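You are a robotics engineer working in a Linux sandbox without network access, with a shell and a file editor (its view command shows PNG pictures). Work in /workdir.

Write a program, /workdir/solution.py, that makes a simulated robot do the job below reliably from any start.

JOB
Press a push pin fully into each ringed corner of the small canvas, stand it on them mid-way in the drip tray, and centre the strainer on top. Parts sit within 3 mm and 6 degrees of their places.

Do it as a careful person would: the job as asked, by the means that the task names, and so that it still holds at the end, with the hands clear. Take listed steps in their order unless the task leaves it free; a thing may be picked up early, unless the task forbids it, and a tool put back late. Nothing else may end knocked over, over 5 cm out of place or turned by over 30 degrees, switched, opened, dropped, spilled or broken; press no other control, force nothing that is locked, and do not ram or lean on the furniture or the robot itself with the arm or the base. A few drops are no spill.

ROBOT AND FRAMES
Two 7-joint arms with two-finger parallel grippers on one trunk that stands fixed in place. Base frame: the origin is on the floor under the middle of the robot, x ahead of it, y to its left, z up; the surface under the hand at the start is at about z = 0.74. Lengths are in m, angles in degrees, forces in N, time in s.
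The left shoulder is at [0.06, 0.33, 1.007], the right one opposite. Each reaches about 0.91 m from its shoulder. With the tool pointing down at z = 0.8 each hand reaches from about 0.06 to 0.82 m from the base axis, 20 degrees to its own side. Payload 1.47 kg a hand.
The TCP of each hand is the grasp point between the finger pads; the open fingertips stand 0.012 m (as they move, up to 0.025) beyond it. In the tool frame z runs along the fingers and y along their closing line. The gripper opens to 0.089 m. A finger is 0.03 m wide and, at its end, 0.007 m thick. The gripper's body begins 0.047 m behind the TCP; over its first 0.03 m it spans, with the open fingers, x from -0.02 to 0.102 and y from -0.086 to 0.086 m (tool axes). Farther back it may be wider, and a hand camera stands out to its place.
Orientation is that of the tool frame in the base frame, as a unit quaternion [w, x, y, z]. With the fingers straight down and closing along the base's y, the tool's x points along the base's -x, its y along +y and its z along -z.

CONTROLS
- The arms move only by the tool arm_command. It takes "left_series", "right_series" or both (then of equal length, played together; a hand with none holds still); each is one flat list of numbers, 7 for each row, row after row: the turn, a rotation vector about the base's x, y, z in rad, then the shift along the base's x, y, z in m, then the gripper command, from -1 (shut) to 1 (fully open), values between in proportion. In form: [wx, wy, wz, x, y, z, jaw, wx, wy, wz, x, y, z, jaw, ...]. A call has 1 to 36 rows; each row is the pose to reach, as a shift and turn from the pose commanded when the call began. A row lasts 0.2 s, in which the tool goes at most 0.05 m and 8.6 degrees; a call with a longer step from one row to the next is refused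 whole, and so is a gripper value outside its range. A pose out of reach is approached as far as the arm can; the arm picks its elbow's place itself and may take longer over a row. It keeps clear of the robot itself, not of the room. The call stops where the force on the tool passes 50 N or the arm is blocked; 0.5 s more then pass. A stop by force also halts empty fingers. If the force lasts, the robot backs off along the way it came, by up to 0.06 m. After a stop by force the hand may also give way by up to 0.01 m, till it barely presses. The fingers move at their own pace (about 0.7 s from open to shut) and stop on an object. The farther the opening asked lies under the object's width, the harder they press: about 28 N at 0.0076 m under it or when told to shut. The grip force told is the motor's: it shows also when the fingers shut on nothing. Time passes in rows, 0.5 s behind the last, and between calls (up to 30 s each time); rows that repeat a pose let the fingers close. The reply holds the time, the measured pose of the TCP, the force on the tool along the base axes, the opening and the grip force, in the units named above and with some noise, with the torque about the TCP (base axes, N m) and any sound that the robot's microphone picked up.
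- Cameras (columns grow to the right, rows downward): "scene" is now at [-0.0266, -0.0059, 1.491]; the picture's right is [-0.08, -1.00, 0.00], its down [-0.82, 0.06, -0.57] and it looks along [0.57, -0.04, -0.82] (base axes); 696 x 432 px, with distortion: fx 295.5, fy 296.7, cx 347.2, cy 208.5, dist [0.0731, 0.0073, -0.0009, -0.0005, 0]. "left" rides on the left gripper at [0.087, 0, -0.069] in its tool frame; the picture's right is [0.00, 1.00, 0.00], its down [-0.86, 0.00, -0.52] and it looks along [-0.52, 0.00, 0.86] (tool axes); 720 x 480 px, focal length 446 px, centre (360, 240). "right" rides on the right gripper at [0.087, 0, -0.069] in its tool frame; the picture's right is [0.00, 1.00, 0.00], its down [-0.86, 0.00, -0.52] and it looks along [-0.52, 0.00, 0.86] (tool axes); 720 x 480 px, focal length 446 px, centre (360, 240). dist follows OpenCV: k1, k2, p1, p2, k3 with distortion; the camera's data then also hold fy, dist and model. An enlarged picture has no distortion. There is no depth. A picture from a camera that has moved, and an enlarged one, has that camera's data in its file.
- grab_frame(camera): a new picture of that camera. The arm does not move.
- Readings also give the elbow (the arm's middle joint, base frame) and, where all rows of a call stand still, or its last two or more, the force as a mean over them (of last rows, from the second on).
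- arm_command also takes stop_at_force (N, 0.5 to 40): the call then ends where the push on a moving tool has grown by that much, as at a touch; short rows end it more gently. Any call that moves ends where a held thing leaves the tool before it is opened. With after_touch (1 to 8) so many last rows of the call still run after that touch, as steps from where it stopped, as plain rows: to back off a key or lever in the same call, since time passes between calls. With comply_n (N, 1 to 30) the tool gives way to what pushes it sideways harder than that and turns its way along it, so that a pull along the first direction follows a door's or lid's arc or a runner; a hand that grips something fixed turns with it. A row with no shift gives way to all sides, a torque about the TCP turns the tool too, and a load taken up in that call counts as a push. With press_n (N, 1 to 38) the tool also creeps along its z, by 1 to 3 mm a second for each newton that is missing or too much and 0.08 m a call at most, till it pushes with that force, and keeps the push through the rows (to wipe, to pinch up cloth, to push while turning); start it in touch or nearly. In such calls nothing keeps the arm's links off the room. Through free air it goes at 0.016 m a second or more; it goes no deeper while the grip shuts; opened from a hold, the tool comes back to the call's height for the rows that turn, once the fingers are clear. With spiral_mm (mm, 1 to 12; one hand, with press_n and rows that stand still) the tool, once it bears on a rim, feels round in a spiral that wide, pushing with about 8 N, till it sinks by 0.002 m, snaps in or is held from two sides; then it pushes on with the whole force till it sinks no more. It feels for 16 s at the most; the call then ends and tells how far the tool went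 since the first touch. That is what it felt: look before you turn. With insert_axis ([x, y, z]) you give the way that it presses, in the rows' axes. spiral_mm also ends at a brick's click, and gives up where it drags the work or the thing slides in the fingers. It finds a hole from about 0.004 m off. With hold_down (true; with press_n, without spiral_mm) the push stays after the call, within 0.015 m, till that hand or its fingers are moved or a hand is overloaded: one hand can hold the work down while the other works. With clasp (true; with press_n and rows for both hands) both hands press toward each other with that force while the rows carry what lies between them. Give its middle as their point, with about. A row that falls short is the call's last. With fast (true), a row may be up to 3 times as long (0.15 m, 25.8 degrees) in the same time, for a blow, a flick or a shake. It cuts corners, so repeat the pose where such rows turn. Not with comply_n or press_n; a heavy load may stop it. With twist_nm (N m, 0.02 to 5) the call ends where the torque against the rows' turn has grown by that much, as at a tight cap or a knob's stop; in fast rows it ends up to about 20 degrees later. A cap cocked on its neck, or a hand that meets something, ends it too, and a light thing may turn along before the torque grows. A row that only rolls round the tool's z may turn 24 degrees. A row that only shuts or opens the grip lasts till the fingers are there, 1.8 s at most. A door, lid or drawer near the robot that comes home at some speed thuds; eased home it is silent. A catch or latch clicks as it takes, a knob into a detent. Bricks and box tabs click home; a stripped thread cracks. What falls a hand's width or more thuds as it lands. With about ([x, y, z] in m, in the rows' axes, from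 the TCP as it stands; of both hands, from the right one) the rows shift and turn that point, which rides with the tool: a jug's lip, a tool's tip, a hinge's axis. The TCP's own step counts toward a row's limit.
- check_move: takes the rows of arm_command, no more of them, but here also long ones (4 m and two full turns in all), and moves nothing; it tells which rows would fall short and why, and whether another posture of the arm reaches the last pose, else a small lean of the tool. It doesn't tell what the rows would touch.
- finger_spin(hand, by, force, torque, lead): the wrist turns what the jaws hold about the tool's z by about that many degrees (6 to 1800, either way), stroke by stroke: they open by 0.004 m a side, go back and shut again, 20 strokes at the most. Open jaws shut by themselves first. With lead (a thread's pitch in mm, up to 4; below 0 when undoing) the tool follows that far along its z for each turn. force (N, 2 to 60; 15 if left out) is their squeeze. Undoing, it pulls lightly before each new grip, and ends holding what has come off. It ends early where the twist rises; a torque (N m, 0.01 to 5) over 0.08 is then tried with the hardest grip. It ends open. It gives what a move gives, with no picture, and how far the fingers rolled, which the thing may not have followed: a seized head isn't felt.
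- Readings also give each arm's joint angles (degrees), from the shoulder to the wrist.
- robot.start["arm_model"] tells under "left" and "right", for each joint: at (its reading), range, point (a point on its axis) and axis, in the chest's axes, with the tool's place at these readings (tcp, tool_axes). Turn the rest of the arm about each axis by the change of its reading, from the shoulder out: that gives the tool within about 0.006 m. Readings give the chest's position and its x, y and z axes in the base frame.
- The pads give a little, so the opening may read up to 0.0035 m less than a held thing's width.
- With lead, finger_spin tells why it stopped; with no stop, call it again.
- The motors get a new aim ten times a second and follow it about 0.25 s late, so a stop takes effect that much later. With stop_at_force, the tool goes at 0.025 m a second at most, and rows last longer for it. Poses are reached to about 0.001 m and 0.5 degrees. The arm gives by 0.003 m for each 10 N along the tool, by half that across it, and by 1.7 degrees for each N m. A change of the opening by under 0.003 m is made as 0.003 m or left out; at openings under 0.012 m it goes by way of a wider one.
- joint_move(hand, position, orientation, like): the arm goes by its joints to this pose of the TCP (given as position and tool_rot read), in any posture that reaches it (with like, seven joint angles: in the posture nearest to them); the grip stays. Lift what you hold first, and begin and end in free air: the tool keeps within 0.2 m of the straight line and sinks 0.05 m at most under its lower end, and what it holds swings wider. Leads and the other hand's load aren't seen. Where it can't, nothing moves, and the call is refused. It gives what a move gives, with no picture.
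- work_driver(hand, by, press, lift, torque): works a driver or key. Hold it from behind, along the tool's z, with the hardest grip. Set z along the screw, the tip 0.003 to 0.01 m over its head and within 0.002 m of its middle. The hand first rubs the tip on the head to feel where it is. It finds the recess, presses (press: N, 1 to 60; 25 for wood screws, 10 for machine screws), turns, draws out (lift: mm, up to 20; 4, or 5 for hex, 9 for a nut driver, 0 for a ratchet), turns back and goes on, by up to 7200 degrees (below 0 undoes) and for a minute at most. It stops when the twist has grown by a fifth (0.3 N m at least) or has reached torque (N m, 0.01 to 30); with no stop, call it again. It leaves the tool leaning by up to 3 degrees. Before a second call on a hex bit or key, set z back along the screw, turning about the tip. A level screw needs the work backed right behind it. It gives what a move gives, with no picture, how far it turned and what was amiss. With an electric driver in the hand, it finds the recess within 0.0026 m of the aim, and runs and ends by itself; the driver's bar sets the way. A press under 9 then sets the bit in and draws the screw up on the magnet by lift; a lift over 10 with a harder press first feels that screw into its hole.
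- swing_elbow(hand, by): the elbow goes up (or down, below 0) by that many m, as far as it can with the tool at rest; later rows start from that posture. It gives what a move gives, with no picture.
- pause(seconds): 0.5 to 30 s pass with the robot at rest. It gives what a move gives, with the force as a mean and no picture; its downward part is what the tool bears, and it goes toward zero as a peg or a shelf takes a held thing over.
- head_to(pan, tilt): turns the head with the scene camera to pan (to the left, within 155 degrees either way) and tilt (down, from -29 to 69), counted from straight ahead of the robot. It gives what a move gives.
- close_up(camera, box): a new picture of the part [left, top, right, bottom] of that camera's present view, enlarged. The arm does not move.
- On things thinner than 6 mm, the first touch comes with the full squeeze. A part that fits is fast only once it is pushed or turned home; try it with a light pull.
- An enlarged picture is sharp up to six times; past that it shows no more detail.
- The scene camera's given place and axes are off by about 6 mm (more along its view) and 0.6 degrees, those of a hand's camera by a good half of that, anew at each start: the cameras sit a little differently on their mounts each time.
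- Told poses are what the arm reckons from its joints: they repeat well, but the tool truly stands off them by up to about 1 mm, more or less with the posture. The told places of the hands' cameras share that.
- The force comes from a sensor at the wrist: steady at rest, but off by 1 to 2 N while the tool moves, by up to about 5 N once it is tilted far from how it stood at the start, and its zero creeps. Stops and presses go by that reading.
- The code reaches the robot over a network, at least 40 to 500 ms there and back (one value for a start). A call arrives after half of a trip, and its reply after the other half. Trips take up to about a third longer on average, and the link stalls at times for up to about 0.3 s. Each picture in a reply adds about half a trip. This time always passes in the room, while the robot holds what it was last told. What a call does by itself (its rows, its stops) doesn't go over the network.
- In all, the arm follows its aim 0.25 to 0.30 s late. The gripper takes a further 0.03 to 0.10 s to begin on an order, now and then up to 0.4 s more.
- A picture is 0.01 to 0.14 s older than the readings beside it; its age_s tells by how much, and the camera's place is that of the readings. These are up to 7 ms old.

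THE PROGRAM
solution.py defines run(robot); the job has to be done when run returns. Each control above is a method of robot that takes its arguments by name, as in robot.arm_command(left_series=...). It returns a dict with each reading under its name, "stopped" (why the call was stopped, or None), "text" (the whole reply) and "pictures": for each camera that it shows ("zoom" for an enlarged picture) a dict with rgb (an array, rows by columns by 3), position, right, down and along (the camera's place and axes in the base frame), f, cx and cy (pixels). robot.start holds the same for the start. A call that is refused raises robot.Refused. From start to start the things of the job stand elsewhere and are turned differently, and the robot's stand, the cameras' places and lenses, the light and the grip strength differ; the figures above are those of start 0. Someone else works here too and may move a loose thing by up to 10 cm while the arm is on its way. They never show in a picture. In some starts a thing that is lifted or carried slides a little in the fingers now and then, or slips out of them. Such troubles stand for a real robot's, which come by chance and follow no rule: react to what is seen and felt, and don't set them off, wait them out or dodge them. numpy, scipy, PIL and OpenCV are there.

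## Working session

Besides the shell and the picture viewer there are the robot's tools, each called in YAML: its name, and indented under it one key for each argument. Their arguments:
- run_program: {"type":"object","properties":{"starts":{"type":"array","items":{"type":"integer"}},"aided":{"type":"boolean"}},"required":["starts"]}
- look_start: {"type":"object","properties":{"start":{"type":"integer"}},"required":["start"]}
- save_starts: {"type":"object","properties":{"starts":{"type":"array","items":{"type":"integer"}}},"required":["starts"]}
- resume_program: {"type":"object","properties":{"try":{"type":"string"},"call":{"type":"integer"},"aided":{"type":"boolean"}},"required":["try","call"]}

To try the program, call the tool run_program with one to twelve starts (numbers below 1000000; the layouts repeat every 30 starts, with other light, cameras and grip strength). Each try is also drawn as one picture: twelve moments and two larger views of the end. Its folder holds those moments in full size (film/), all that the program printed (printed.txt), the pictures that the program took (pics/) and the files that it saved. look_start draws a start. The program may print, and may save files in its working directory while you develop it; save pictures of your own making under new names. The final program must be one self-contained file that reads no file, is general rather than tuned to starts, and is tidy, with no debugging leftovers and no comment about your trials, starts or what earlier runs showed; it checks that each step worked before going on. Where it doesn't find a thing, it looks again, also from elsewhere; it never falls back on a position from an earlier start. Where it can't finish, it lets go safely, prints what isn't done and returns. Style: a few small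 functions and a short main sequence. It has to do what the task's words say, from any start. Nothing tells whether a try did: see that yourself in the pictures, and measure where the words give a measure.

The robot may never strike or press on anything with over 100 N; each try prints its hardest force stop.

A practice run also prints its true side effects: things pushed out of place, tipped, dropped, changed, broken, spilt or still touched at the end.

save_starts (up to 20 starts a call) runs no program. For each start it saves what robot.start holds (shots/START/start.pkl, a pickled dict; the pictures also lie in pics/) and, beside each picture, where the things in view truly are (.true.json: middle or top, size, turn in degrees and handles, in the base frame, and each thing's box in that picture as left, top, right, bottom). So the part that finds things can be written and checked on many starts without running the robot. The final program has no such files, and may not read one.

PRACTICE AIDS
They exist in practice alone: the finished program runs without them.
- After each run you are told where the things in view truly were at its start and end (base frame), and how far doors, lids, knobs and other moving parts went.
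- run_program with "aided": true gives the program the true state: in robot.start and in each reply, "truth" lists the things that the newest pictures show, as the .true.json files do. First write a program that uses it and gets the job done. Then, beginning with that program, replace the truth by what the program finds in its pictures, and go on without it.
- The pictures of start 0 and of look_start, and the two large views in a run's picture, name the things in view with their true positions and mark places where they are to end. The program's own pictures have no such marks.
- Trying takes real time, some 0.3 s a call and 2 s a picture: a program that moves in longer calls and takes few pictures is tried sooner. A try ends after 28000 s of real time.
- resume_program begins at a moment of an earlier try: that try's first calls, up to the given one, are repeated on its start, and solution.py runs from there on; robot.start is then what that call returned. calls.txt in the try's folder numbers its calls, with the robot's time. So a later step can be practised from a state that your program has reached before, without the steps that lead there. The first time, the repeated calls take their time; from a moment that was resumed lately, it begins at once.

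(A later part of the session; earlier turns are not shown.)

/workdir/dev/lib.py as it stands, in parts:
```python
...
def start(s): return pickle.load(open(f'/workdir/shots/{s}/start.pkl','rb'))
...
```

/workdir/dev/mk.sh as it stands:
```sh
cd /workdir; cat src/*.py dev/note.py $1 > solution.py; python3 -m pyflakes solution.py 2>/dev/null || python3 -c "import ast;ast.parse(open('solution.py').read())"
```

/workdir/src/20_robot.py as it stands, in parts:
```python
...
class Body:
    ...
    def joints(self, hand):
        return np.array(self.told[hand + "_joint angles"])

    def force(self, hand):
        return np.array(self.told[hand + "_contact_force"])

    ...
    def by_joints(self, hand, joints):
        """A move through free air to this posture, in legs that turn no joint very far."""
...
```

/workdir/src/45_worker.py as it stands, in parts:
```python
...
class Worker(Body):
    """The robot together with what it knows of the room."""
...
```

```bash
cd /workdir && cat src/50_grasp.py src/60_pins.py
```

```text
# ---------------------------------------------------------------- how to take a pin

@dataclass
class Grasp:
    """A pose to take a pin in. By the "collar" it can be handed over, by the "head" it can be pressed
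    in at once, and in any other way ("body") it can only be laid down somewhere better."""
    part: str
    place: np.ndarray
    axes: np.ndarray
    width: float
    merit: float

    @property
    def opening(self):
        return self.width + 2 * PLAY


def overhang(held):
    """How far from the needle's root toward the head the pads reach, for a pin given in the tool frame."""
    offsets = pad_outline() - held.root
    along = -offsets @ held.axis
    near = np.linalg.norm(offsets + along[:, None] * held.axis, axis=1) < FINGER_HALF + 0.003
    return along[near].max()


def square_holds(pin):
    """Yields (part, tool axes, the two points that the pads touch) for pads that close across the pin."""
    for roll in range(0, 360, 15 if abs(pin.axis[2]) > 0.95 else 10):
        y = turn(pin.axis, roll) @ square_to(pin.axis)[:, 1]
        for slant in range(-180, 180, 10):
            z = turn(y, slant) @ pin.axis
            if angle(z, -UP) < MAX_LEAN:
                part = "head" if abs(slant) <= 20 else "collar" if abs(slant) >= 80 else "body"
                rim = pin.at(-0.0185 if part == "head" else -0.0015)
                yield part, frame(z, np.cross(y, z)), rim + np.outer([-1, 1], PIN_RADIUS * y)


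def oblique_holds(pin):
    """The same for pads that close at any other angle to the pin."""
    outline = pin.outline()
    for yaw in range(0, 360, 10):
        for lean, roll in ((0, 0), (0, -8), (0, 8), (-15, 0), (15, 0), (-30, 0), (30, 0)):
            axes = turn(level(yaw), roll) @ pointing(yaw, lean)
            if abs(axes[:, 1] @ pin.axis) > 0.2:
                yield "body", axes, outline[np.argsort(outline @ axes[:, 1])[[0, -1]]]


def pin_grasps(room, pin, neighbours, holds):
    """The ways in which the open fingers fit round this pin, the best first."""
    grasps = []
    spots = grid((-0.012, 0.012), (0, 0), (TIP - 0.01, TIP - 0.002), step=0.00101)[::2]
    for part, axes, contacts in holds(pin):
        half = np.diff(contacts @ axes, axis=0)[0] / 2
        hold = np.minimum(FINGER_HALF - abs(half[0]) - np.abs(spots[:, 0]), TIP - abs(half[2]) - spots[:, 2])
        places = contacts.mean(0) - spots @ axes.T
        fingers = places[:, None] + finger_points(2 * (half[1] + PLAY)) @ axes.T
        fits = (hold > 0.0018) & (fingers[..., 2].min(1) > room.floor(pin.middle) + 0.0002)
        for k, free in zip(np.flatnonzero(fits), room.gap(fingers[fits], neighbours).min(1)):
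            if free > 0.0008:
                held = pin.in_tool(places[k], axes)
                firm = hold[k] > 0.0035 and (part != "collar" or overhang(held) < 0.0085)
                kind = part if firm else "body"
                merit = (1e3 * (min(hold[k], 0.008 if kind == "head" else 0.006) + 1.5 * min(free, 0.004))
                         - 0.06 * angle(axes[:, 2], -UP) - 2 * (holds is oblique_holds) + 4 * (kind != "body"))
                grasps.append(Grasp(kind, places[k], axes, 2 * half[1], merit - 10 * abs(spots[k, 0])))
    return sorted(grasps, key=lambda grasp: -grasp.merit)


def rolling_ways(room, pin, neighbours):
    """The (place, axes, stroke) with which the shut fingertips can roll this pin toward free space, the best first."""
    outline, ways = pin.outline(), []
    tops = np.array([rim[rim[:, 2].argmax()] for rim in pin.rims()[::2]])
    spots = grid((-0.008, 0.008), (-0.004, 0.004), (0, 0), step=0.002)
    for stroke in 0.014 * level(np.arange(0, 360, 30.0)):
        rolled = (stroke + (stroke @ pin.axis) * pin.axis) / 2
        gain = room.gap(outline + rolled, neighbours).min() - room.gap(outline, neighbours).min()
        for axes, top in product(map(pointing, range(0, 360, 15)), tops[tops[:, 2] > tops[:, 2].max() - 0.002]):
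            places = at_height(top, outline[:, 2].max() + TIP) - spots @ axes.T
            fingers = places[:, None] + finger_points(0.0) @ axes.T - 0.002 * UP
            free = np.minimum(*(room.gap(fingers + by, neighbours).min(1) for by in (0, stroke)))
            under = -np.maximum(*(outside_box(spots + by @ axes, (0.0115, FINGER_THICK)) for by in (0 * stroke, rolled - stroke)))
            merits = np.minimum(np.minimum(free, under), 0.002)
            if gain > 0.001 and merits.max() > 0:
                ways.append((3 * merits.max() + gain, places[merits.argmax()], axes, stroke))
    return [way[1:] for way in sorted(ways, key=lambda way: -way[0])]


# ---------------------------------------------------------------- the pins

def inspect_pin(worker, place):
    """The loose pins at about this place, the nearest first."""
    hand, room = by_nearness(place)[0], worker.room
    worker.take_over(hand)
    target = at_height(place, room.floor(place) + 0.008)
    views = [worker.view_from_above(hand, target, 0.22, zoom=4)]
    if room.gap(target) < 0.04:
        room.refresh(worker.look(hand))
        note("refresh", room.tray, room.canvas, room.cork, things(worker, "tray"), things(worker, "white canvas"), things(worker, "cork"))
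    for stances in ([(off, lean) for off in (0, 25, -25, 50, -50, 75, -75, 100, -100) for lean in (0, 62, 10)],
                    [(off, lean) for lean in (60, 5, 50) for off in (60, -60, 35, -35, 90, -90)]):
        if len(Silhouette(views[0], target).outline) < 30:
            break
        views.append(worker.view(hand, target, 0.22, stances, zoom=4))
        pins = sorted(find_pins(views, target), key=lambda pin: np.linalg.norm(pin.middle - target))
        pins = [laid_flat(pin, room.floor(pin.middle)) for pin in pins
                if pin.middle[2] > TABLE + PIN_RADIUS / 2 and not room.is_seated(pin.middle, 0.01)]
        if pins:
            return pins
    return []


def laid_flat(pin, floor):
    """A pin that seems to lie on the floor, put right onto it."""
    if abs(pin.axis[2]) > 0.14 or abs(pin.middle[2] - floor - PIN_RADIUS) > 0.0035:
        return pin
    return Pin.around(at_height(pin.middle, floor + 0.0072), unit(level(heading(pin.axis)) + 0.03 * UP))


def choose_grasp(worker, pin, neighbours, skip=0):
    """The best grasp and hand for a pin, if any, after skipping so many unlike ones that were tried before."""
    options = []
    for holds in (square_holds, oblique_holds):
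        checked = set()
        for grasp in pin_grasps(worker.room, pin, neighbours, holds):
            key = grasp.part, grasp.axes.tobytes()
            if key not in checked and len(checked) < 80:
                checked.add(key)
                hands = [hand for hand in HANDS if worker.can_work(hand, grasp.place, grasp.axes)]
                if hands:
                    options.append((grasp, min(hands, key=lambda hand: stretch(hand, grasp.place, grasp.axes))))
                    if len(options) % (skip + 1) == 0:
                        break
        if len(options) > skip and options[skip][0].merit > 10:
            break
    return sorted(options, key=lambda option: -option[0].merit)[skip] if len(options) > skip else (None, None)


def choose_rolling(worker, pin, neighbours):
    """The best (hand, place, axes, stroke) for rolling a pin away from what it lies against, or None."""
    ways = ((hand, *way) for way in rolling_ways(worker.room, pin, neighbours)[:60] for hand in by_nearness(way[0]))
    return next((way for way in ways if worker.can_work(*way[:3])), None)


def pick_pin(worker, hand, grasp, pin):
    """Takes the pin up; returns its pose in the tool frame."""
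    held, back = pin.in_tool(grasp.place, grasp.axes), -grasp.axes[:, 2]
    worker.take_over(hand)
    worker.grip(hand, grasp.opening)
    worker.travel(hand, grasp.place + APPROACH * back, grasp.axes)
    worker.go(hand, grasp.place + 0.035 * back, grasp.axes)
    seen = [Silhouette(worker.look(hand, pin.middle, 4), pin.middle)]
    again = refine_pin(seen, pin, np.eye(3)[:2], UP[None])
    if support(seen, again) < 0.3 or np.linalg.norm(again.middle - pin.middle) > 0.005 or angle(again.axis, pin.axis) > 8:
        worker.go(hand, grasp.place + APPROACH * back)
        raise Trouble("a pin is no longer where it was")
    place = grasp.place + again.middle - pin.middle
    worker.go(hand, place + 0.02 * back, grasp.axes)
    worker.settle(hand, place + 0.02 * back, grasp.axes)
    rest = worker.force(hand)
    if worker.feel(hand, place) > 0.0025:
        worker.go(hand, place + APPROACH * back, grasp.axes)
        raise Trouble("the fingers met something on their way to a pin")
    worker.ease(hand, rest)
    worker.grip(hand, 0.0)
    check_holding(worker, hand)
    worker.load[hand] = Load(partial(lay_pin_down, worker, hand, held))
    worker.go(hand, place + 0.015 * UP, grasp.axes, speed=0.04)
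    worker.go(hand, place + 0.015 * UP + (APPROACH - 0.01) * back, grasp.axes)
    check_holding(worker, hand)
    return held


def check_holding(worker, hand):
    if worker.width(hand) < 0.008:
        raise Trouble(f"the {hand} hand holds no pin")


def lay_pin_down(worker, hand, held):
    """Lays the pin down in a free part of the tray; returns where."""
    room = worker.room
    spots = room.tray.world(grid((-0.06, 0.06), (-0.06, 0.06), (0, 0), step=0.015))
    spots[:, 2] = TABLE + TRAY_FLOOR + PIN_RADIUS
    free = np.minimum(room.gap(spots, [Pin.around(place, UP) for place in room.loose]), 0.045)
    near = np.linalg.norm(spots - SHOULDER[hand], axis=1)
    rise = np.clip(np.degrees(np.arctan2(held.axis[2], abs(held.axis[0]))), -30, 30) * -np.sign(held.axis[0] or 1)
    for spot in spots[np.argsort(0.1 * near - free)]:
        for off in (0, 30, -30, 60, -60, 90, -90):
            axes = pointing(bearing(hand, spot) + off, -rise * (abs(held.axis[0]) > 0.5 or abs(held.axis[2]) > 0.5))
            place = spot - axes @ held.middle
            if worker.can_work(hand, place + 0.002 * UP, axes):
                worker.take_over(hand)
                worker.travel(hand, place - APPROACH * axes[:, 2], axes)
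                worker.go(hand, place + 0.018 * UP, axes)
                rest = worker.force(hand)
                worker.feel(hand, place - 0.002 * UP, 3.0, speed=0.015)
                worker.ease(hand, rest)
                worker.shift(hand, 0.0007 * UP)
                worker.let_go(hand, worker.width(hand) + 0.012)
                worker.shift(hand, -APPROACH * axes[:, 2])
                return spot
    raise Trouble("there is no place to lay a pin down")


def taking_pose(pin, giver_axes, held):
    """The pose in which the other hand holds this pin by its head."""
    y = giver_axes[:, 1] * (1 if held.axis[2] > -0.7 else -1)
    axes = frame(pin.axis, np.cross(y, pin.axis))
    return pin.at(-max(overhang(held) + 0.0025, 0.0085) - TIP), axes


def pin_meeting(worker, giver, held):
    """The poses of the giver and of the taker for handing this pin over."""
    slant = np.degrees(np.arctan2(held.axis[0], held.axis[2]))
    half = turn([0, 1, 0], slant / 2)
    for place, meeting in meetings(giver, worker.room.tray.place, (0.85, 0.89, 0.94, 1.0)):
        axes = meeting @ frame(half[:, 2], -np.sign(slant) * half[:, 0]).T
        poses = {giver: (place - axes @ held.middle, axes)}
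        poses[other(giver)] = taking_pose(held.in_world(*poses[giver]), axes, held)
        if all(worker.is_free(hand, p - back * tool[:, 2], tool)
               for hand, (p, tool) in poses.items() for back in (0, APPROACH)):
            return poses
    raise Trouble("the hands can't meet")


def measure_held(worker, hand, held, watchers=()):
    """The pin's pose in this hand, as its camera and those of the watchers see it."""
    check_holding(worker, hand)
    place, axes = worker.pose(hand)
    pin = Pin(held.root * [1, 0, 1], unit(held.axis * [1, 0, 1])).in_world(place, axes)
    views = [worker.look(camera, pin.middle, 3) for camera in (hand, *watchers)]
    fits = [match_held(views, pin, axes[:, 1])]
    if fits[0][1] < 0.45:
        fits.append(match_held(views, fits[0][0], axes[:, 1]))
    pin, match = max(fits, key=lambda fit: fit[1])
    note("held", hand, pin.in_tool(place, axes), round(match, 2), pins=[pin], worker=worker)
    if match < 0.36:
        raise Trouble("the pin in the hand is not to be seen")
    return pin.in_tool(place, axes)


def hand_over_pin(worker, giver, held):
    """Passes a pin to the other hand, which takes it by its head; returns its pose there."""
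    taker = other(giver)
    poses = pin_meeting(worker, giver, held)
    worker.travel(giver, *poses[giver])
    check_holding(worker, giver)
    worker.grip(taker, 0.026)
    worker.travel(taker, *back_off(poses[taker]))
    held = measure_held(worker, giver, held, [taker])
    if overhang(held) > 0.013:
        raise Trouble("the pin's head doesn't stand out of the fingers")
    pin = held.in_world(*worker.pose(giver))
    pose = taking_pose(pin, worker.pose(giver)[1], held)
    worker.go(taker, *back_off(pose, 0.02))
    worker.settle(taker, *back_off(pose, 0.02))
    if worker.feel(taker, pose[0]) > 0.002 or not 0.0115 < worker.grip(taker, 0.0) < 0.016:
        worker.grip(taker, 0.026)
        worker.go(taker, *back_off(pose))
        raise Trouble("the other hand missed the pin's head")
    held = pin.in_tool(*worker.pose(taker))
    worker.load[taker] = Load(partial(lay_pin_down, worker, taker, held))
    worker.let_go(giver, 0.03)
    worker.go(giver, *back_off(worker.pose(giver)))
    return held


def press(worker, hand, aim, axes, force, least_give=0.0):
    """Presses straight down till this force or `aim` is reached, and eases off.

    Returns the height that the hand came down to; None if it met nothing, or something that gave
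    less than `least_give`. The arm gives outward under the load, so each step also steers back.
    """
    arm = at_height(aim - SHOULDER[hand], 0)
    inward = -0.25 * PRESS_STEP * arm / (arm @ arm)
    rest, touch = worker.force(hand)[2], None
    for _ in range(60):
        height, push = worker.pose(hand)[0][2], worker.force(hand)[2] - rest
        touch = touch or (height if push > 1.5 else None)
        blocked = least_give and push > 9.5 and touch - height < least_give
        _TR.append((round(1e3 * (height - aim[2]), 1), str(round(push, 1)) + "S" * ("heard: snap" in worker.told["text"])))
        if blocked or push > force or height < aim[2]:
            break
        worker.play({hand: [(at_height(aim, height - PRESS_STEP) + inward * (push > 1.5), axes, 0.0)] * 2})
    note("press", " ".join(f"{a}/{b}" for a, b in _TR)); _TR.clear()
    for _ in range(12):
        if worker.force(hand)[2] - rest < 2.5:
            break
        worker.play({hand: [(at_height(aim, worker.pose(hand)[0][2] + 2 * PRESS_STEP) - 2 * inward, axes, 0.0)]})
    return None if blocked or not touch else height


def upright_pose(worker, hand, ring, held):
    """A pose in which the held pin sits in this ring."""
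    for off in (0, 20, -20, 45, -45, 70, -70, 100, -100):
        axes = pointing(bearing(hand, ring) + off)
        axes = swing(axes @ held.axis, -UP) @ axes
        if worker.can_work(hand, ring + HOVER * UP - axes @ held.root, axes, 0.035):
            return ring - axes @ held.root, axes
    raise Trouble("a ring is out of reach")


def find_ring_below(worker, hand, number, held):
    """Brings the held pin over this ring; returns the ring's exact place."""
    room = worker.room
    for _ in range(3):
        ring = ring_places(room.canvas)[number]
        place, axes = upright_pose(worker, hand, ring, held)
        worker.travel(hand, *back_off((place + HOVER * UP, axes), 0.035))
        worker.go(hand, place + HOVER * UP, axes)
        check_holding(worker, hand)
        found = find_ring(worker.look(hand, ring, 4), ring, 0.004)
        if found is not None:
            return found
        worker.shift(hand, 0.035 * UP)
        room.canvas = same_way_round(worker.locate(CANVAS, room.canvas.place, other(hand)), room.canvas)
        worker.take_over(hand)
    raise Trouble("a ring is not to be seen")


def insert_pin(worker, hand, number, held):
    """Presses the held pin into this ring and lets go of it."""
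    worker.take_over(hand)
    for aside in (0, 0.002, -0.002):
        ring = find_ring_below(worker, hand, number, held)
        held = measure_held(worker, hand, held)
        if held.axis[2] < 0.85 or held.root[2] < TIP + 0.002:
            raise Trouble("the pin sits badly in the fingers")
        place, axes = upright_pose(worker, hand, ring, held)
        place = place + aside * at_height(axes[:, 0], 0)
        worker.go(hand, place + (NEEDLE + 0.003) * UP, axes, speed=0.05)
        worker.settle(hand, place + (NEEDLE + 0.003) * UP, axes)
        if press(worker, hand, place - 0.003 * UP, axes, STICK_FORCE, least_give=0.0007):
            worker.let_go(hand, 0.026)
            worker.go(hand, place + 0.02 * UP, axes)
            return press_home(worker, hand, ring, pointing(heading(axes[:, 0])))
        worker.go(hand, place + (HOVER + 0.035) * UP, axes)
    raise Trouble("the needle did not find its hole")


def press_home(worker, hand, ring, axes):
    """Presses a pin that sticks in this ring fully in with the shut fingertips, and checks how high it then stands."""
    home = ring + (PIN_LENGTH + TIP) * UP
    worker.go(hand, home + 0.013 * UP, axes)
    worker.grip(hand, 0.0)
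    worker.go(hand, home + 0.008 * UP, axes, speed=0.03)
    height = press(worker, hand, home - 0.008 * UP, axes, HOME_FORCE)
    worker.go(hand, home + 0.04 * UP, axes)
    if not height or not -0.0065 < height - home[2] < 0.002:
        raise Trouble("a pin did not go fully in")


def fit_pin(worker, pin, neighbours, skip):
    """Takes a pin to an empty ring, or, if it is hard to take, to a better place."""
    room = worker.room
    grasp, hand = choose_grasp(worker, pin, neighbours, skip)
    rolling = (not grasp or grasp.merit < 5 and not skip) and choose_rolling(worker, pin, neighbours)
    if rolling:
        note("roll", pin, *rolling[:2], rolling[3])
        drag(worker, *rolling)
        room.loose.insert(0, pin.middle + rolling[-1] / 2)
        return
    if not grasp:
        raise Trouble("the fingers can't get at a pin")
    note("grasp", hand, grasp.part, round(grasp.merit, 1), pin, len(neighbours), worker=worker)
    held = pick_pin(worker, hand, grasp, pin)
    if grasp.part == "body":
        room.loose.insert(0, lay_pin_down(worker, hand, held))
        return
    if grasp.part == "collar":
        hand, held = other(hand), hand_over_pin(worker, hand, held)
    number = min(set(range(4)) - room.filled)
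    insert_pin(worker, hand, number, held)
    room.filled.add(number)


def press_in_pins(worker):
    """Fills the empty rings, with the pins that lie most freely and were tried least often first."""
    def freedom(place):
        return room.gap(place, [Pin.around(near, UP) for near in places if near is not place])

    room = worker.room
    places = loose_places(room, survey(worker, thorough=bool(room.tried)))
    room.loose = sorted(places, key=lambda place: (room.tries(place), -freedom(place)))
    note("loose", np.round(room.loose, 3).tolist())
    for _ in range(16):
        if room.loose and len(room.filled) < 4:
            place = room.loose.pop(0)
            room.tried.append(place)
            pins = inspect_pin(worker, place)
            if pins:
                fit_pin(worker, pins[0], pins[1:], (room.tries(place) - 1) % 3)
    if len(room.filled) < 4:
        raise Trouble(f"only {len(room.filled)} of the four pins are in")
```

```bash
cd /workdir && cat src/70_canvas.py src/75_centre.py
```

```text
# ---------------------------------------------------------------- turning the canvas over
# The canvas's own frame lies in the middle of its back, with z along the pins and x from the bar
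# that the first hand lifts it by toward the edge that the second hand takes.

BAR, BAR_DEPTH, BAR_OPENING, EDGE_DEPTH, CREEP = CANVAS_HALF - OPENING_HALF, 0.011, 0.042, 0.019, 0.006
CANVAS_POINTS = np.vstack([grid((-CANVAS_HALF, CANVAS_HALF), (-CANVAS_HALF, CANVAS_HALF), (-CANVAS_THICK, 0), step=0.038),
                           RING_OFFSET * CORNERS + PIN_LENGTH * UP])
HEEL = np.array([-RING_OFFSET - PIN_PARTS[2][2], 0, PIN_LENGTH])


def bar_hold(sign, lean):
    axes = turn(level(0), lean) @ frame(-UP, [0, sign, 0])
    return np.array([BAR / 2 - CANVAS_HALF, -TIP * axes[1, 2], -BAR_DEPTH - (pad_outline() @ axes[2]).min()]), axes


def edge_hold(sign):
    return np.array([CANVAS_HALF + TIP - EDGE_DEPTH, 0, -CANVAS_THICK / 2]), frame([-1, 0, 0], [0, sign, 0])


def holding(canvas, hold):
    """The tool's pose for a hold on a canvas with this pose."""
    return canvas[0] + canvas[1] @ hold[0], canvas[1] @ hold[1]


def lifting_pose(canvas, spin, grip):
    return holding((canvas.place, canvas.turned(spin).axes), bar_hold(*grip))


def canvas_load(hold, put_down):
    return Load(put_down, (CANVAS_POINTS - hold[0]) @ hold[1])


def tipped(front, pitch):
    """The pose of a canvas that stood with its front on this spot and is tipped up on the side of the spot's x."""
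    flat = front.axes * [1, -1, -1]
    axes = turn(flat[:, 1], pitch) @ flat
    return front.world(-CANVAS_THICK * UP) + (flat - axes) @ HEEL, axes


def lowering(front, pitch, sign, slack=0.006):
    """The path on which the lower finger lets the raised edge of the canvas down, the upper one `slack` above it."""
    axes = holding(tipped(front, pitch), edge_hold(sign))[1]
    below = np.sign(edge_hold(sign)[1][2, 1])
    path = []
    for done in np.linspace(0, 1, 20)[1:]:
        lowered = done * (pitch + 0.7)
        depth = EDGE_DEPTH - 0.005 * done
        opening = (CANVAS_THICK + slack + depth * np.sin(np.radians(lowered))) / np.cos(np.radians(lowered))
        origin, tilted = tipped(front, pitch - lowered)
        pad = [0, below * opening / 2, tip_at(opening) - depth]
        path.append((origin + CANVAS_HALF * tilted[:, 0] - axes @ pad, axes, opening))
    return path


def can_lower(worker, hand, front, pitch, sign):
    path = lowering(front, pitch, sign)
    place, axes, opening = path[-1]
    points = place + hand_points(opening) @ axes.T
    tips, body = np.split(points[:, 2] - worker.room.floor(points), [len(finger_points(opening))])
    return (worker.room.gap(points).min() > 0.004 and tips.min() > -0.0015 and body.min() > 0.002
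            and all(worker.reaches(hand, *back_off((place, axes), back)) for back in (0, 0.075))
            and worker.is_free(hand, path[0][0] + 0.05 * UP, axes))


def lowering_ways(worker, spot, creep, hands=HANDS[::-1], signs=(1, -1)):
    """Yields (hand, front, pitch, sign) for the ways to stand the canvas on this spot, the flattest first.

    On its way down the canvas creeps away from the hand, so it starts that much nearer.
    """
    for pitch in range(37, 58, 2):
        for hand in hands:
            for front in map(spot.turned, range(0, 360, 90)):
                ways = [(hand, replace(front, place=front.world([creep, 0, 0])), pitch, sign) for sign in signs]
                yield from (way for way in ways if can_lower(worker, *way))


def ways_into_tray(worker, *choices):
    tray = worker.room.tray
    return lowering_ways(worker, Spot(at_height(tray.place, FRONT), tray.yaw), CREEP, *choices)


def standing_holds(worker):
    """The (hand, sign) of the holds on an edge with which the canvas can be stood in the tray, the best first."""
    return list(dict.fromkeys((hand, sign) for hand, _, _, sign in ways_into_tray(worker)))


def canvas_meeting(worker, holds, giver):
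    """The canvas's pose for passing from hand to hand, well inside the table and off the strainer; or None."""
    room = worker.room
    over = room.tray.place - 0.15 * level(heading(room.tray.place))
    off = at_height(over - room.strainer.place, 0)
    for place, meeting in meetings(giver, over + unit(off) * max(0, 0.19 - np.linalg.norm(off)), (0.88, 0.92, 0.97)):
        canvas = place, meeting @ frame([-1, 0, -1], [1, 0, -1])
        if room.gap(place + CANVAS_POINTS @ canvas[1].T).min() > 0.02 and all(
                worker.is_free(hand, *back_off(holding(canvas, hold), back))
                for hand, hold in holds.items() for back in (0, APPROACH)):
            return canvas
    return None


def lifting_ways(worker, hand, canvas):
    """The (spin, grip) with which this hand can take a bar: untried ones first, then upright ones that turn least."""
    ways = []
    for spin, sign in product(range(0, 360, 90), (1, -1)):
        for lean in (0, 22, -22):
            place, axes = lifting_pose(canvas, spin, (sign, lean))
            fingers = place + finger_points(BAR_OPENING) @ axes.T
            outer = fingers[outside_box(canvas.local(fingers), CANVAS_HALF) > 0]
            if worker.room.gap(outer).min() > 0.002 and worker.can_work(hand, place, axes, 2 * APPROACH):
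                turning = abs(wrap(canvas.yaw + spin + 90 * SIDE[hand])) - 90 * sign * SIDE[hand]
                ways.append((worker.room.tries(place), abs(lean), turning, spin, (sign, lean)))
    return [way[3:] for way in sorted(ways)]


def plan_turning(worker):
    """The giver, the bar it lifts by (as a turn of the canvas's frame), both grips and the meeting; or None."""
    canvas = worker.room.canvas
    with worker.room.without("canvas"):
        for taker, sign in standing_holds(worker):
            giver = other(taker)
            for spin, grip in lifting_ways(worker, giver, canvas):
                meeting = canvas_meeting(worker, {giver: bar_hold(*grip), taker: edge_hold(sign)}, giver)
                if meeting:
                    return giver, spin, grip, sign, meeting
    return None


def lift_canvas(worker, hand, spin, grip):
    """Takes the canvas up by one of its bars."""
    room = worker.room
    pose = lifting_pose(room.canvas, spin, grip)
    room.tried.append(pose[0])
    worker.grip(hand, BAR_OPENING)
    worker.travel(hand, *back_off(pose, 2 * APPROACH))
    seen = ANY_BACK.find([worker.look(hand)], room.canvas.place, 0.015)
    if not seen:
        raise Trouble("the canvas is no longer where it was")
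    note("canvas", room.canvas, seen, things(worker, "white canvas"))
    pose = lifting_pose(same_way_round(seen, room.canvas), spin, grip)
    worker.go(hand, *back_off(pose, 0.04))
    if worker.feel(hand, pose[0]):
        worker.shift(hand, 0.003 * UP)
    worker.grip(hand, 0.0)
    check_grip(worker, hand, BAR, "canvas")
    room.canvas, worker.load[hand] = None, canvas_load(bar_hold(*grip), partial(put_back, worker, hand, pose, BAR_OPENING))
    worker.shift(hand, 0.01 * UP, speed=0.03)
    worker.shift(hand, 0.06 * UP)


def fetch_canvas(worker):
    """Lays the canvas back where it was first."""
    room = worker.room
    canvas, home = room.canvas, same_way_round(room.home, room.canvas)
    with room.without("canvas"):
        fitting = {hand: lifting_ways(worker, hand, home) for hand in by_nearness(canvas.place)}
        ways = [(hand, way) for hand in fitting for way in lifting_ways(worker, hand, canvas) if way in fitting[hand]]
        if not ways or room.gap(home.world(CANVAS_POINTS)).min() < 0:
            raise Trouble("the canvas can't be taken from where it lies")
    hand, way = ways[0]
    note("fetch", hand, way)
    lift_canvas(worker, hand, *way)
    put_back(worker, hand, lifting_pose(home, *way), BAR_OPENING)
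    room.canvas = worker.locate(ANY_BACK, home.place, hand)
    worker.park(hand)


def hand_over_canvas(worker, giver, hold, sign, meeting):
    """Passes the canvas to the other hand, which takes the opposite edge between its pads."""
    taker = other(giver)
    worker.travel(giver, *holding(meeting, hold))
    worker.grip(taker, 0.05)
    pose = holding(meeting, edge_hold(sign))
    worker.travel(taker, *back_off(pose))
    check_grip(worker, giver, BAR, "canvas")
    worker.go(taker, *back_off(pose, 0.03))
    if worker.feel(taker, pose[0], 3.0) > 0.003:
        raise Trouble("the other hand missed the canvas's edge")
    take_edge(worker, taker, sign)
    worker.let_go(giver, 0.045)
    worker.go(giver, *back_off(worker.pose(giver)))


def take_edge(worker, hand, sign):
    worker.grip(hand, 0.0)
    check_grip(worker, hand, CANVAS_THICK, "canvas")
    worker.load[hand] = canvas_load(edge_hold(sign), partial(stand_canvas, worker, hand, sign))


def turn_canvas_over(worker):
    """Leaves the canvas, front up, in one hand; returns that hand and the sign of its hold."""
    plan = plan_turning(worker)
    if not plan:
        fetch_canvas(worker)
        plan = plan_turning(worker)
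    if not plan:
        raise Trouble("the hands find no way to turn the canvas over")
    giver, spin, grip, sign, meeting = plan
    note("plan", giver, spin, grip, meeting[0], meeting[1][:, 0].round(2))
    lift_canvas(worker, giver, spin, grip)
    hand_over_canvas(worker, giver, bar_hold(*grip), sign, meeting)
    return other(giver), sign


def pluck_canvas(worker):
    """The same for a canvas that stands on an edge: it is taken by the upper one."""
    room = worker.room
    hand = by_nearness(room.edge.place)[0]
    top = worker.locate(CANVAS_TOP, room.edge.place, hand, 0.26)
    view, pins = worker.look(hand), grid((-RING_OFFSET, RING_OFFSET), (0.014, 0.024), (-0.01, -0.01), step=0.124)
    top = max(top, top.turned(180), key=lambda spot: np.nansum(greenness(view.sample(view.rgb, spot.world(pins)[None]))))
    note("top", top, top.normal, things(worker, "white canvas"))
    axes = frame(np.cross(UP, top.axes[:, 0]), top.normal)
    canvas = top.place + axes @ [-CANVAS_HALF, 0, CANVAS_THICK / 2], axes
    worker.park_both()
    for hand, sign in standing_holds(worker):
        pose = holding(canvas, edge_hold(sign))
        if worker.can_work(hand, *pose, 2 * APPROACH):
            worker.grip(hand, 0.05)
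            worker.travel(hand, *back_off(pose, 2 * APPROACH))
            worker.go(hand, *back_off(pose, 0.03))
            worker.feel(hand, pose[0], 3.0)
            take_edge(worker, hand, sign)
            worker.shift(hand, 0.05 * UP, speed=0.06)
            return hand, sign
    raise Trouble("the canvas's edge is out of reach")


def scoop_canvas(worker):
    """The same for a canvas that stands on its pins: it is tipped up by an edge and taken."""
    room = worker.room
    front = room.front = worker.locate(ANY_FRONT, room.front.place, by_nearness(room.front.place)[0], 0.26)
    note("front", front, things(worker, "white canvas"))
    worker.park_both()
    with room.without("front"):
        usable = standing_holds(worker)
        ways = [way for way in lowering_ways(worker, front, 0) if (way[0], way[-1]) in usable]
    if not ways:
        raise Trouble("the fingers can't get under the canvas")
    hand, front, pitch, sign = min(ways, key=lambda way: room.tries(way[1].world([CANVAS_HALF, 0, 0])))
    room.tried.append(front.world([CANVAS_HALF, 0, 0]))
    note("scoop", hand, front, pitch, sign)
    nipping = [lowering(front, pitch, sign, slack)[-1] for slack in (0.006, 0.006, 0.003, 0.0)]
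    place, axes, opening = nipping[0]
    before = place + 0.006 * front.axes[:, 0], axes
    worker.grip(hand, opening)
    worker.travel(hand, *back_off(before, 0.075))
    worker.go(hand, *back_off(before, 0.04))
    rising = lowering(front, pitch, sign, -0.002)[::-1]
    if worker.feel(hand, before[0], 3.0) > 0.003 or worker.play({hand: nipping + rising}):
        raise Trouble("the fingers missed the canvas's edge")
    note("risen", worker.force(hand), worker.width(hand), things(worker, "white canvas"))
    worker.go(hand, *holding(tipped(front, pitch), edge_hold(sign)), speed=0.03)
    take_edge(worker, hand, sign)
    room.front = None
    worker.shift(hand, 0.05 * UP, speed=0.06)
    return hand, sign


def stand_canvas(worker, hand, sign):
    """Sets the far pins down in the tray and lets the near edge down after them."""
    room = worker.room
    worker.take_over(hand)
    way = next(ways_into_tray(worker, [hand], [sign]), None)
    if not way:
        raise Trouble("the hand finds no way to stand the canvas in the tray")
    note("lower", *way)
    place, axes = holding(tipped(*way[1:3]), edge_hold(sign))
    worker.travel(hand, place + 0.05 * UP, axes)
    check_grip(worker, hand, CANVAS_THICK, "canvas")
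    worker.go(hand, place + 0.025 * UP, axes, speed=0.06)
    worker.feel(hand, place - 0.004 * UP, 2.5, speed=0.012)
    note("touch", 1e3 * (worker.pose(hand)[0] - place), worker.force(hand), things(worker, "white canvas"))
    worker.play({hand: lowering(*way[1:])})
    worker.load[hand] = Load()
    worker.go(hand, *back_off(worker.pose(hand), 0.075), speed=0.05)
    room.front = Spot(at_height(room.tray.place, FRONT), room.tray.yaw)
    worker.park(hand)


# ---------------------------------------------------------------- centring the canvas

GYRATION = 2 * RING_OFFSET ** 2


def is_in_tray(room):
    return outside_box(room.tray.local(ring_places(room.front)), TRAY_HALF).max() < -TRAY_WALL - 0.004


def measure_standing(worker):
    """Finds the standing canvas and the tray in one picture; returns that."""
    room = worker.room
    hand = by_nearness(room.front.place)[0]
    worker.take_over(hand)
    for first in (0, 30, -30):
        view = worker.view_from_above(hand, room.front.place, 0.3, first=first)
        front, tray = CANVAS_FRONT.find([view], room.front.place, 0.03), TRAY.find([view], room.tray.place, 0.02)
        if front and tray:
            room.front, room.tray = same_way_round(front, tray), tray
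            note("standing", front, tray, things(worker, "white canvas"), things(worker, "tray"))
            if is_in_tray(room):
                return view
    raise Trouble("the canvas doesn't stand in the tray")


def pushing_pose(worker, point, way):
    """A hand, and its pose, in which the shut fingers touch this point of the canvas's top edge from outside; or None."""
    outline = (finger_points(0.0)[:, None] - np.outer(np.linspace(0, 0.008, 9), UP)).reshape(-1, 3)
    for lean in (0, 15, 30):
        for hand in by_nearness(point):
            for off in sorted(wrap(heading(way) - bearing(hand, point) + np.arange(4) * 90), key=abs):
                axes = pointing(bearing(hand, point) + off, lean)
                tips = outline @ axes.T
                tips = tips[tips[:, 2] < tips[:, 2].min() + 0.0105]
                foremost = tips[tips @ way > (tips @ way).max() - 0.001].mean(0)
                contact = at_height(foremost + way * ((tips - foremost) @ way).max(), tips[:, 2].max())
                if all(worker.can_work(hand, point - contact - by * way, axes) for by in (0.01, 0)):
                    return hand, point - contact, axes
    return None


def dragging_pose(worker, point):
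    """A hand, and its pose, in which the shut fingertips stand on this point."""
    for lean in (0, 15, 30, 42):
        for hand in by_nearness(point):
            axes = pointing(bearing(hand, point), lean)
            tips = finger_points(0.0) @ axes.T
            place = point - tips[tips[:, 2] < tips[:, 2].min() + 0.0003].mean(0)
            if worker.can_work(hand, place, axes):
                return hand, place, axes
    raise Trouble("the canvas is out of reach")


def nudge(worker, way, distance, twist, further):
    """Moves the canvas this far, off its middle so that it also turns by about `twist`.

    It is pushed by its side or, where that is out of reach, drawn along by the bar on the other side.
    """
    front, across = worker.room.front, np.cross(UP, way)
    aside = np.clip(-np.radians(twist) * GYRATION / distance, -0.055, 0.055)
    skew = np.radians(wrap(front.yaw - heading(way), 90))
    middle = front.place + aside * (across - np.tan(skew) * way)
    stroke = (distance * (1 + aside ** 2 / GYRATION) + further) * way
    pushing = pushing_pose(worker, middle - CANVAS_HALF / np.cos(skew) * way, way)
    if not pushing:
        return drag(worker, *dragging_pose(worker, middle + (CANVAS_HALF - 0.02) / np.cos(skew) * way), stroke)
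    hand, place, axes = pushing
    poise(worker, hand, place - 0.01 * way, axes)
    if worker.feel(hand, place - 0.01 * way) == 0:
        worker.feel(hand, place + stroke, 6.0, speed=0.012)
        worker.shift(hand, -0.006 * way, speed=0.03)
    worker.go(hand, *back_off(worker.pose(hand)))


def centre_canvas(worker, tolerance):
    """Nudges the standing canvas till it is square in the middle of the tray; returns the view that shows it."""
    room, further = worker.room, np.zeros(4)
    view = measure_standing(worker)
    for _ in range(14):
        before, ways = room.front, level(room.tray.yaw + np.arange(4) * 90)
        distances, twist = ways @ (room.tray.place - before.place), room.tray.yaw - before.yaw
        if np.linalg.norm(distances[:2]) < tolerance and abs(twist) < 3:
            return view
        k, twist = distances.argmax(), twist * (abs(twist) > 1.5)
        distance = max(distances[k], min(abs(np.radians(twist)) * GYRATION / 0.11, 0.008))
        note("nudge", k, 1e3 * distances[:2], twist, 1e3 * further)
        nudge(worker, ways[k], distance, twist, further[k])
        view = measure_standing(worker)
        further[k] += np.clip(distance - (room.front.place - before.place) @ ways[k], -0.002, 0.002)
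    raise Trouble("the canvas doesn't come to the middle of the tray")


def stand_canvas_in_tray(worker):
    """Brings the canvas onto its pins in the middle of the tray, however it lies."""
    room = worker.room
    survey(worker)
    worker.park_both()
    if room.canvas:
        stand_canvas(worker, *turn_canvas_over(worker))
    elif room.edge:
        stand_canvas(worker, *pluck_canvas(worker))
    elif not is_in_tray(room) or abs(wrap(room.front.yaw - room.tray.yaw, 90)) > 20:
        stand_canvas(worker, *scoop_canvas(worker))
    centre_canvas(worker, 0.0013)
```

```bash
cd /workdir && cat src/80_strainer.py src/90_main.py; cat dev/res.py; cat dev/f20.py; cat dev/t47.py
```

```text
# ---------------------------------------------------------------- the strainer

KNOB_OPENING, CARRY = KNOB + 0.006, 0.018


def knob_pose(worker, hand, rim, lean):
    """A pose in which the hand, leaning so much, holds the knob of a strainer with its rim on this spot; or None."""
    for off in (0, 25, -25, 50, -50, 80, -80):
        axes = pointing(bearing(hand, rim.place) + off - rim.yaw, lean)
        place = at_height(-axes @ [-0.007 * lean / 30, 0, TIP - 0.005], 0.0025 - (pad_outline() @ axes[2]).min())
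        if worker.can_work(hand, rim.world(place), rim.axes @ axes):
            return rim.world(place), rim.axes @ axes
    return None


def plan_carrying(worker, goals):
    """A hand, with its poses for taking the strainer and for putting it on that hand's goal."""
    rim = worker.room.strainer
    for lean in (0, 10, 20, 30, 38):
        for hand in by_nearness(rim.place):
            with worker.room.without("strainer"):
                putting = knob_pose(worker, hand, Spot(goals[hand]), lean)
            taking = putting and knob_pose(worker, hand, rim, lean)
            if taking:
                return hand, taking, putting
    raise Trouble("the strainer is out of reach")


def lift_strainer(worker, hand, pose):
    """Takes the strainer up by its knob."""
    room = worker.room
    worker.take_over(hand)
    worker.grip(hand, 0.034)
    worker.travel(hand, *back_off(pose))
    seen, share = snap(worker.look(hand, room.strainer.place, 2), lightness, room.strainer, STRAINER_ON_TOP.edges)
    note("strainer", room.strainer, seen, share, things(worker, "strainer"))
    if share < 0.35:
        raise Trouble("the strainer is no longer where it was")
    pose = pose[0] + seen.place - room.strainer.place, pose[1]
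    worker.go(hand, *back_off(pose, 0.022))
    worker.settle(hand, *back_off(pose, 0.022))
    if worker.feel(hand, pose[0], 3.0) > 0.002:
        raise Trouble("the fingers met something on their way to the strainer")
    worker.settle(hand, *pose)
    worker.grip(hand, 0.0)
    check_grip(worker, hand, KNOB, "strainer")
    body = np.vstack([circle_edges(STRAINER_RADIUS)[0][::6] - depth * UP for depth in (0, STRAINER_RIM)])
    room.strainer = None
    worker.load[hand] = Load(partial(put_back, worker, hand, pose, KNOB_OPENING), (seen.world(body) - pose[0]) @ pose[1])
    worker.shift(hand, 0.008 * UP, speed=0.03)
    worker.go(hand, at_height(pose[0], pose[0][2] - seen.place[2] + FRONT + STRAINER_RIM + CARRY))


def set_strainer_down(worker, hand, place, axes):
    """Lowers the strainer till it stands, and eases the squeeze before opening so that it doesn't jump."""
    worker.travel(hand, place + CARRY * UP, axes)
    check_grip(worker, hand, KNOB, "strainer")
    worker.go(hand, place + 0.01 * UP, axes, speed=0.05)
    worker.settle(hand, place + 0.01 * UP, axes)
    worker.feel(hand, place - 0.002 * UP, 2.5, speed=0.01)
    note("strainer touch", 1e3 * (worker.pose(hand)[0] - place), worker.force(hand))
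    worker.grip(hand, KNOB + 0.0005)
    worker.let_go(hand, KNOB_OPENING)
    worker.go(hand, *back_off((place, axes)), speed=0.08)


def put_strainer_on_top(worker):
    """Puts the strainer on the canvas, and again until it is seen to stand in the middle."""
    room, hand, drift = worker.room, None, dict.fromkeys(HANDS, np.zeros(3))
    for _ in range(6):
        on_top = STRAINER_ON_TOP.find([centre_canvas(worker, 0.002)], room.front.place, CANVAS_HALF)
        goal = at_height((room.front.place + room.tray.place) / 2, FRONT + STRAINER_RIM)
        note("strainer on top", on_top, things(worker, "strainer"))
        if on_top and all(np.linalg.norm((on_top.place - spot.place)[:2]) < 0.0018 for spot in (room.front, room.tray)):
            return
        if hand and not on_top:
            raise Trouble("the strainer doesn't stand on the canvas")
        if hand and np.linalg.norm(on_top.place - goal) < 0.004:
            drift[hand] = np.clip(drift[hand] + 0.6 * (on_top.place - goal), -0.002, 0.002)
        room.strainer = on_top or room.strainer
        worker.park_both()
        hand, taking, putting = plan_carrying(worker, {each: goal - drift[each] for each in HANDS})
        lift_strainer(worker, hand, taking)
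        set_strainer_down(worker, hand, *putting)
        room.strainer = Spot(goal)
    raise Trouble("the strainer doesn't come to the middle of the canvas")


# ---------------------------------------------------------------- the job

def get_ready(worker):
    """Finds the things and matches the cameras with the hands."""
    survey(worker)
    for hand in HANDS:
        calibrate(worker, hand)


def stack_up(worker):
    stand_canvas_in_tray(worker)
    checkpoint(worker, 'centred')
    put_strainer_on_top(worker)


def persist(worker, step, tries):
    """Does a step, beginning again with free hands after each mishap; tells whether it got done."""
    for _ in range(tries):
        try:
            step(worker)
            return True
        except (Trouble, worker.robot.Refused) as trouble:
            print(f"Mishap: {trouble}.")
        with suppress(Trouble, worker.robot.Refused):
            free_hands(worker)
    return False


def run(robot):
    worker = Worker(robot)
    if not (persist(worker, get_ready, 3) and checkpoint(worker, 'ready') and persist(worker, press_in_pins, 14)):
        print(f"Not done: {4 - len(worker.room.filled)} of the pins, the canvas and the strainer.")
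    elif not (checkpoint(worker, 'pins') and persist(worker, stack_up, 10)):
        print("Not done: the canvas with the strainer on top doesn't stand in the middle of the tray.")
    persist(worker, Worker.park_both, 2)
    note("END")
import sys,glob,re
for d in sorted(glob.glob(f'/workdir/runs/{sys.argv[1]}_start*'),key=lambda d:int(d.split('start')[-1])):
    L=open(d+'/log.txt').read().split('\n')
    T=[re.sub(r'.*TROUBLE ','',l)[:45] for l in L if 'TROUBLE' in l]
    n=lambda k: sum(('] '+k) in l for l in L)
    print(d.split('/')[-1],L[-2][:22],'grasp',n('grasp'),'roll',n('roll'),'press',n('press'),'nudge',n('nudge'),'str',n('strainer touch'),T)

def run(robot):
    q = robot.grab_frame(camera='scene'); tr = q['truth']
    print([(t['centre'], t['yaw'], t['size']) for t in (tr['things'] if isinstance(tr, dict) else tr) if 'canvas leaflet' in t['name']], [(robot.start[h+'_joint angles'], robot.start[h+'_position']) for h in HANDS])
exec(open('dev/lib.py').read())
class R: pass
r=R(); r.start=start(13); w=Worker(r)
w.room.leaflet=Spot(np.array([.514,.2231,TABLE]),-1.8)
w.told['right_joint angles']=w.parked['right']; w.opening['left']=.03
a=np.array([0.0, -34.0, 0.0, 125.6, -0.1, 88.4, 0.1]); b=np.array([24.3, -10.3, 2.4, 153.9, -60.6, 19.3, 89.4])
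for j in np.linspace(a,b,14):
    p,A=w.arms['left'].pose(j); H=p+hand_points(.03)@A.T; g=w.room.gap(H)
    m,rad=w.spheres('left',j)
    print(p.round(3),(1e3*w.clearances('left',j)).round(),hand_points(.03)[g.argmin()],(1e3*(w.room.gap(m)-rad)).round()[:9])
print(w.arms['left'].chain(b)[0])
```

```bash
cd /workdir && python3 dev/t47.py; sed -n 285,296p runs/055_start73/calls.txt | cut -c1-420; cat dev/f19.py
```

```text
[0.36  0.331 1.1  ] [ 88.  84. 540. 221.  45.] [ 0.008  -0.0285  0.019 ] [303. 234. 237. 251. 265. 278. 286. 221. 131.]
[0.379 0.338 1.083] [ 71.  79. 532. 203.  41.] [ 0.008  -0.0285  0.019 ] [295. 225. 231. 240. 249. 258. 268. 203. 113.]
[0.397 0.343 1.066] [ 57.  77. 523. 184.  39.] [ 0.008  -0.0285  0.019 ] [286. 221. 225. 229. 233. 237. 248. 184. 102.]
[0.415 0.344 1.05 ] [ 47.  80. 510. 166.  36.] [ 0.0115 -0.022   0.025 ] [277. 219. 218. 217. 216. 215. 228. 166.  96.]
[0.432 0.341 1.034] [ 40.  86. 490. 165.  35.] [ 0.0115 -0.022   0.025 ] [268. 217. 211. 206. 200. 194. 215. 165.  92.]
[0.447 0.334 1.019] [ 37.  96. 471. 166.  33.] [ 0.0115 -0.022   0.025 ] [258. 215. 204. 193. 184. 186. 217. 166.  91.]
[0.461 0.322 1.003] [ 37. 109. 451. 167.  33.] [-0.0115 -0.022   0.025 ] [249. 213. 197. 181. 181. 182. 219. 167.  92.]
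[0.472 0.306 0.986] [ 39. 126. 432. 169.  33.] [-0.0115 -0.022   0.025 ] [239. 210. 189. 178. 178. 177. 221. 169.  94.]
[0.479 0.286 0.969] [ 45. 145. 414. 172.  34.] [-0.0115 -0.022   0.025 ] [232. 207. 182. 176. 174. 173. 222. 172.  98.]
[0.482 0.263 0.95 ] [ 52. 167. 397. 168.  35.] [-0.0115 -0.022   0.025 ] [233. 204. 176. 174. 171. 168. 223. 175. 103.]
[0.479 0.237 0.93 ] [ 62. 190. 382. 163.  37.] [-0.0115 -0.022   0.025 ] [234. 200. 175. 171. 167. 163. 223. 177. 109.]
[0.471 0.209 0.909] [ 72. 215. 370. 158.  40.] [-0.0135 -0.022   0.0245] [235. 197. 175. 169. 164. 158. 221. 179. 115.]
[0.456 0.181 0.887] [ 83. 239. 363. 153.  43.] [-0.008  -0.0285  0.019 ] [235. 193. 174. 167. 160. 153. 219. 180. 120.]
[0.434 0.153 0.864] [ 77. 263. 359. 147.  47.] [-0.008  -0.0285  0.019 ] [236. 190. 173. 164. 156. 147. 215. 180. 124.]
[[0.06   0.3301 1.007 ]
 [0.06   0.3301 1.007 ]
 [0.0123 0.3516 1.2953]
 [0.0584 0.3284 1.3046]
 [0.2965 0.2108 1.075 ]
 [0.2965 0.2108 1.075 ]
 [0.3572 0.1423 0.9924]
 [0.4345 0.1529 0.8645]]
285 439.7 s arm_command
286 440.7 s arm_command
287 441.7 s arm_command
288 442.6 s arm_command
289 443.8 s arm_command
290 445.8 s joint_move
291 448.5 s joint_move
292 448.8 s close_up
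293 449.1 s grab_frame
294 452.1 s joint_move
295 452.4 s close_up
296 455.8 s joint_move


MAXT = 1
import sys as _sys
_inner = Body.call; _TL = [None]
def _traced(self, control, **k):
    before = {h: self.joints(h) for h in HANDS}
    r = _inner(self, control, **k)
    if control in ('joint_move', 'arm_command'):
        h = k.get('hand') or ('left' if 'left_series' in k else 'right')
        q = self.robot.grab_frame(camera='scene'); tr = q['truth']
        t = [t for t in (tr['things'] if isinstance(tr, dict) else tr) if 'canvas leaflet' in t['name']]
        cl = np.array([self.clearances(h, j) for j in np.linspace(before[h], self.joints(h), 40)])
        note('MOVE', h, before[h].round().tolist(), self.joints(h).round().tolist(), (1e3 * cl.min(0)).round(), t and (t[0]['centre'], t[0]['yaw']))
    return r
Body.call = _traced
def run(robot):
    w = restore(robot, '/workdir/runs/051_start56/ready.pkl')
    s = _pk.load(open('/workdir/shots/9/start.pkl', 'rb'))
    robot.start['pictures'] = {**s['pictures'], **robot.start['pictures']}
    w.opening = {h: w.width(h) for h in HANDS}
    w.room.filled = {0, 1, 2}
    w.room.leaflet = Spot(np.array([.5639, .293, TABLE]), -3.2)
    w.room.canvas = replace(w.room.canvas, place=at_height([.3693, -.0166], w.room.canvas.place[2]))
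    pins = inspect_pin(w, np.array([.472, .161, .75]))
    fit_pin(w, pins[0], pins[1:], 0)
```

```bash
cd /workdir && cat > dev/f21.py <<'EOF'

def run(robot):
    s = _pk.load(open('/workdir/shots/13/start.pkl', 'rb'))
    for k in ('arm_model',): robot.start.setdefault(k, s[k])
    w = Worker(robot)
    def leaf(save=None):
        q = robot.grab_frame(camera='scene'); tr = q['truth']
        if save: cv2.imwrite(save, q['pictures']['scene']['rgb'][..., ::-1])
        return [(t['centre'], t['yaw'], t['size'], t['tilt']) for t in (tr['things'] if isinstance(tr, dict) else tr) if 'leaflet' in t['name']]
    print(robot.start['left_joint angles'], leaf('a0.png'))
    a = w.joints('left'); b = np.array([24.3, -10.3, 2.4, 153.9, -60.6, 19.3, 89.4])
    for k, j in enumerate(np.linspace(a, b, 7)[1:]):
        w.by_joints('left', j)
        print(w.joints('left'), w.force('left'), leaf(f'a{k+1}.png'))
EOF
sh dev/mk.sh dev/f21.py; grep -n "leaflet" -A12 shots/13/pics/000_scene.true.json | head -80
```

```text
1:{"time_s": 0.0, "things": [{"name": "small white canvas", "centre": [0.398, -0.054, 0.748], "size": [0.15, 0.15, 0.017], "yaw": -2.0, "tilt": 0, "foot_top_z": [0.74, 0.757], "box": [358, 201, 416, 257]}, {"name": "pouring strainer", "centre": [0.654, -0.144, 0.757], "size": [0.054, 0.053, 0.034], "yaw": -173.0, "tilt": 0, "foot_top_z": [0.74, 0.774], "box": [413, 156, 431, 172]}, {"name": "large push pin", "centre": [0.413, -0.151, 0.747], "size": [0.015, 0.015, 0.029], "yaw": 106.0, "tilt": 92, "foot_top_z": [0.736, 0.758], "box": [418, 222, 425, 232]}, {"name": "large push pin", "centre": [0.477, 0.153, 0.747], "size": [0.015, 0.015, 0.029], "yaw": -146.0, "tilt": 92, "foot_top_z": [0.736, 0.758], "box": [319, 193, 328, 200]}, {"name": "large push pin", "centre":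 [0.45, 0.167, 0.747], "size": [0.015, 0.015, 0.029], "yaw": 126.0, "tilt": 92, "foot_top_z": [0.736, 0.758], "box": [314, 198, 321, 206]}, {"name": "large push pin", "centre": [0.525, 0.119, 0.751], "size": [0.015, 0.015, 0.029], "yaw": -178.0, "tilt": 92, "foot_top_z": [0.74, 0.762], "box": [332, 182, 342, 188]}, {"name": "canvas leaflet", "centre": [0.523, 0.318, 0.873], "size": [0.42, 0.193, 0.265], "yaw": -2.0, "tilt": 0, "foot_top_z": [0.74, 1.005], "box": [190, 70, 321, 243]}, {"name": "cork block", "centre": [0.385, 0.097, 0.75], "size": [0.15, 0.044, 0.02], "yaw": 0.0, "tilt": 0, "foot_top_z": [0.74, 0.76], "box": [323, 200, 347, 250]}, {"name": "medium divider", "centre": [0.855, -0.057, 0.775], "size": [0.092, 0.003, 0.058], "yaw": 0.0, "tilt": 0, "foot_top_z": [0.746, 0.804], "box": [397, 101, 403, 131]}, {"name": "drip tray", "centre": [0.605, 0.052, 0.747], "size": [0.21, 0.21, 0.014], "yaw": 0.0, "tilt": 0, "foot_top_z": [0.74, 0.754], "box": [325, 142, 395, 199]}, {"name": "short divider", "centre": [0.855, -0.025, 0.775], "size": [0.069, 0.003, 0.058], "yaw": 0.0, "tilt": 0, "foot_top_z": [0.746, 0.804], "box": [389, 102, 394, 128]}, {"name": "medium divider", "centre": [0.855, 0.007, 0.775], "size": [0.092, 0.003, 0.058], "yaw": 0.0, "tilt": 0, "foot_top_z": [0.746, 0.804], "box": [380, 99, 385, 128]}, {"name": "slotted block", "centre": [0.855, 0.007, 0.751], "size": [0.08, 0.16, 0.022], "yaw": 0.0, "tilt": 0, "foot_top_z": [0.74, 0.762], "box": [359, 108, 404, 132]}, {"name": "short divider", "centre": [0.855, 0.039, 0.775], "size": [0.069, 0.003, 0.058], "yaw": 0.0, "tilt": 0, "foot_top_z": [0.746, 0.804], "box": [372, 101, 376, 125]}, {"name": "long divider", "centre": [0.855, 0.071, 0.775], "size": [0.099, 0.003, 0.058], "yaw": 0.0, "tilt": 0, "foot_top_z":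 [0.746, 0.804], "box": [363, 97, 368, 127]}]}
```

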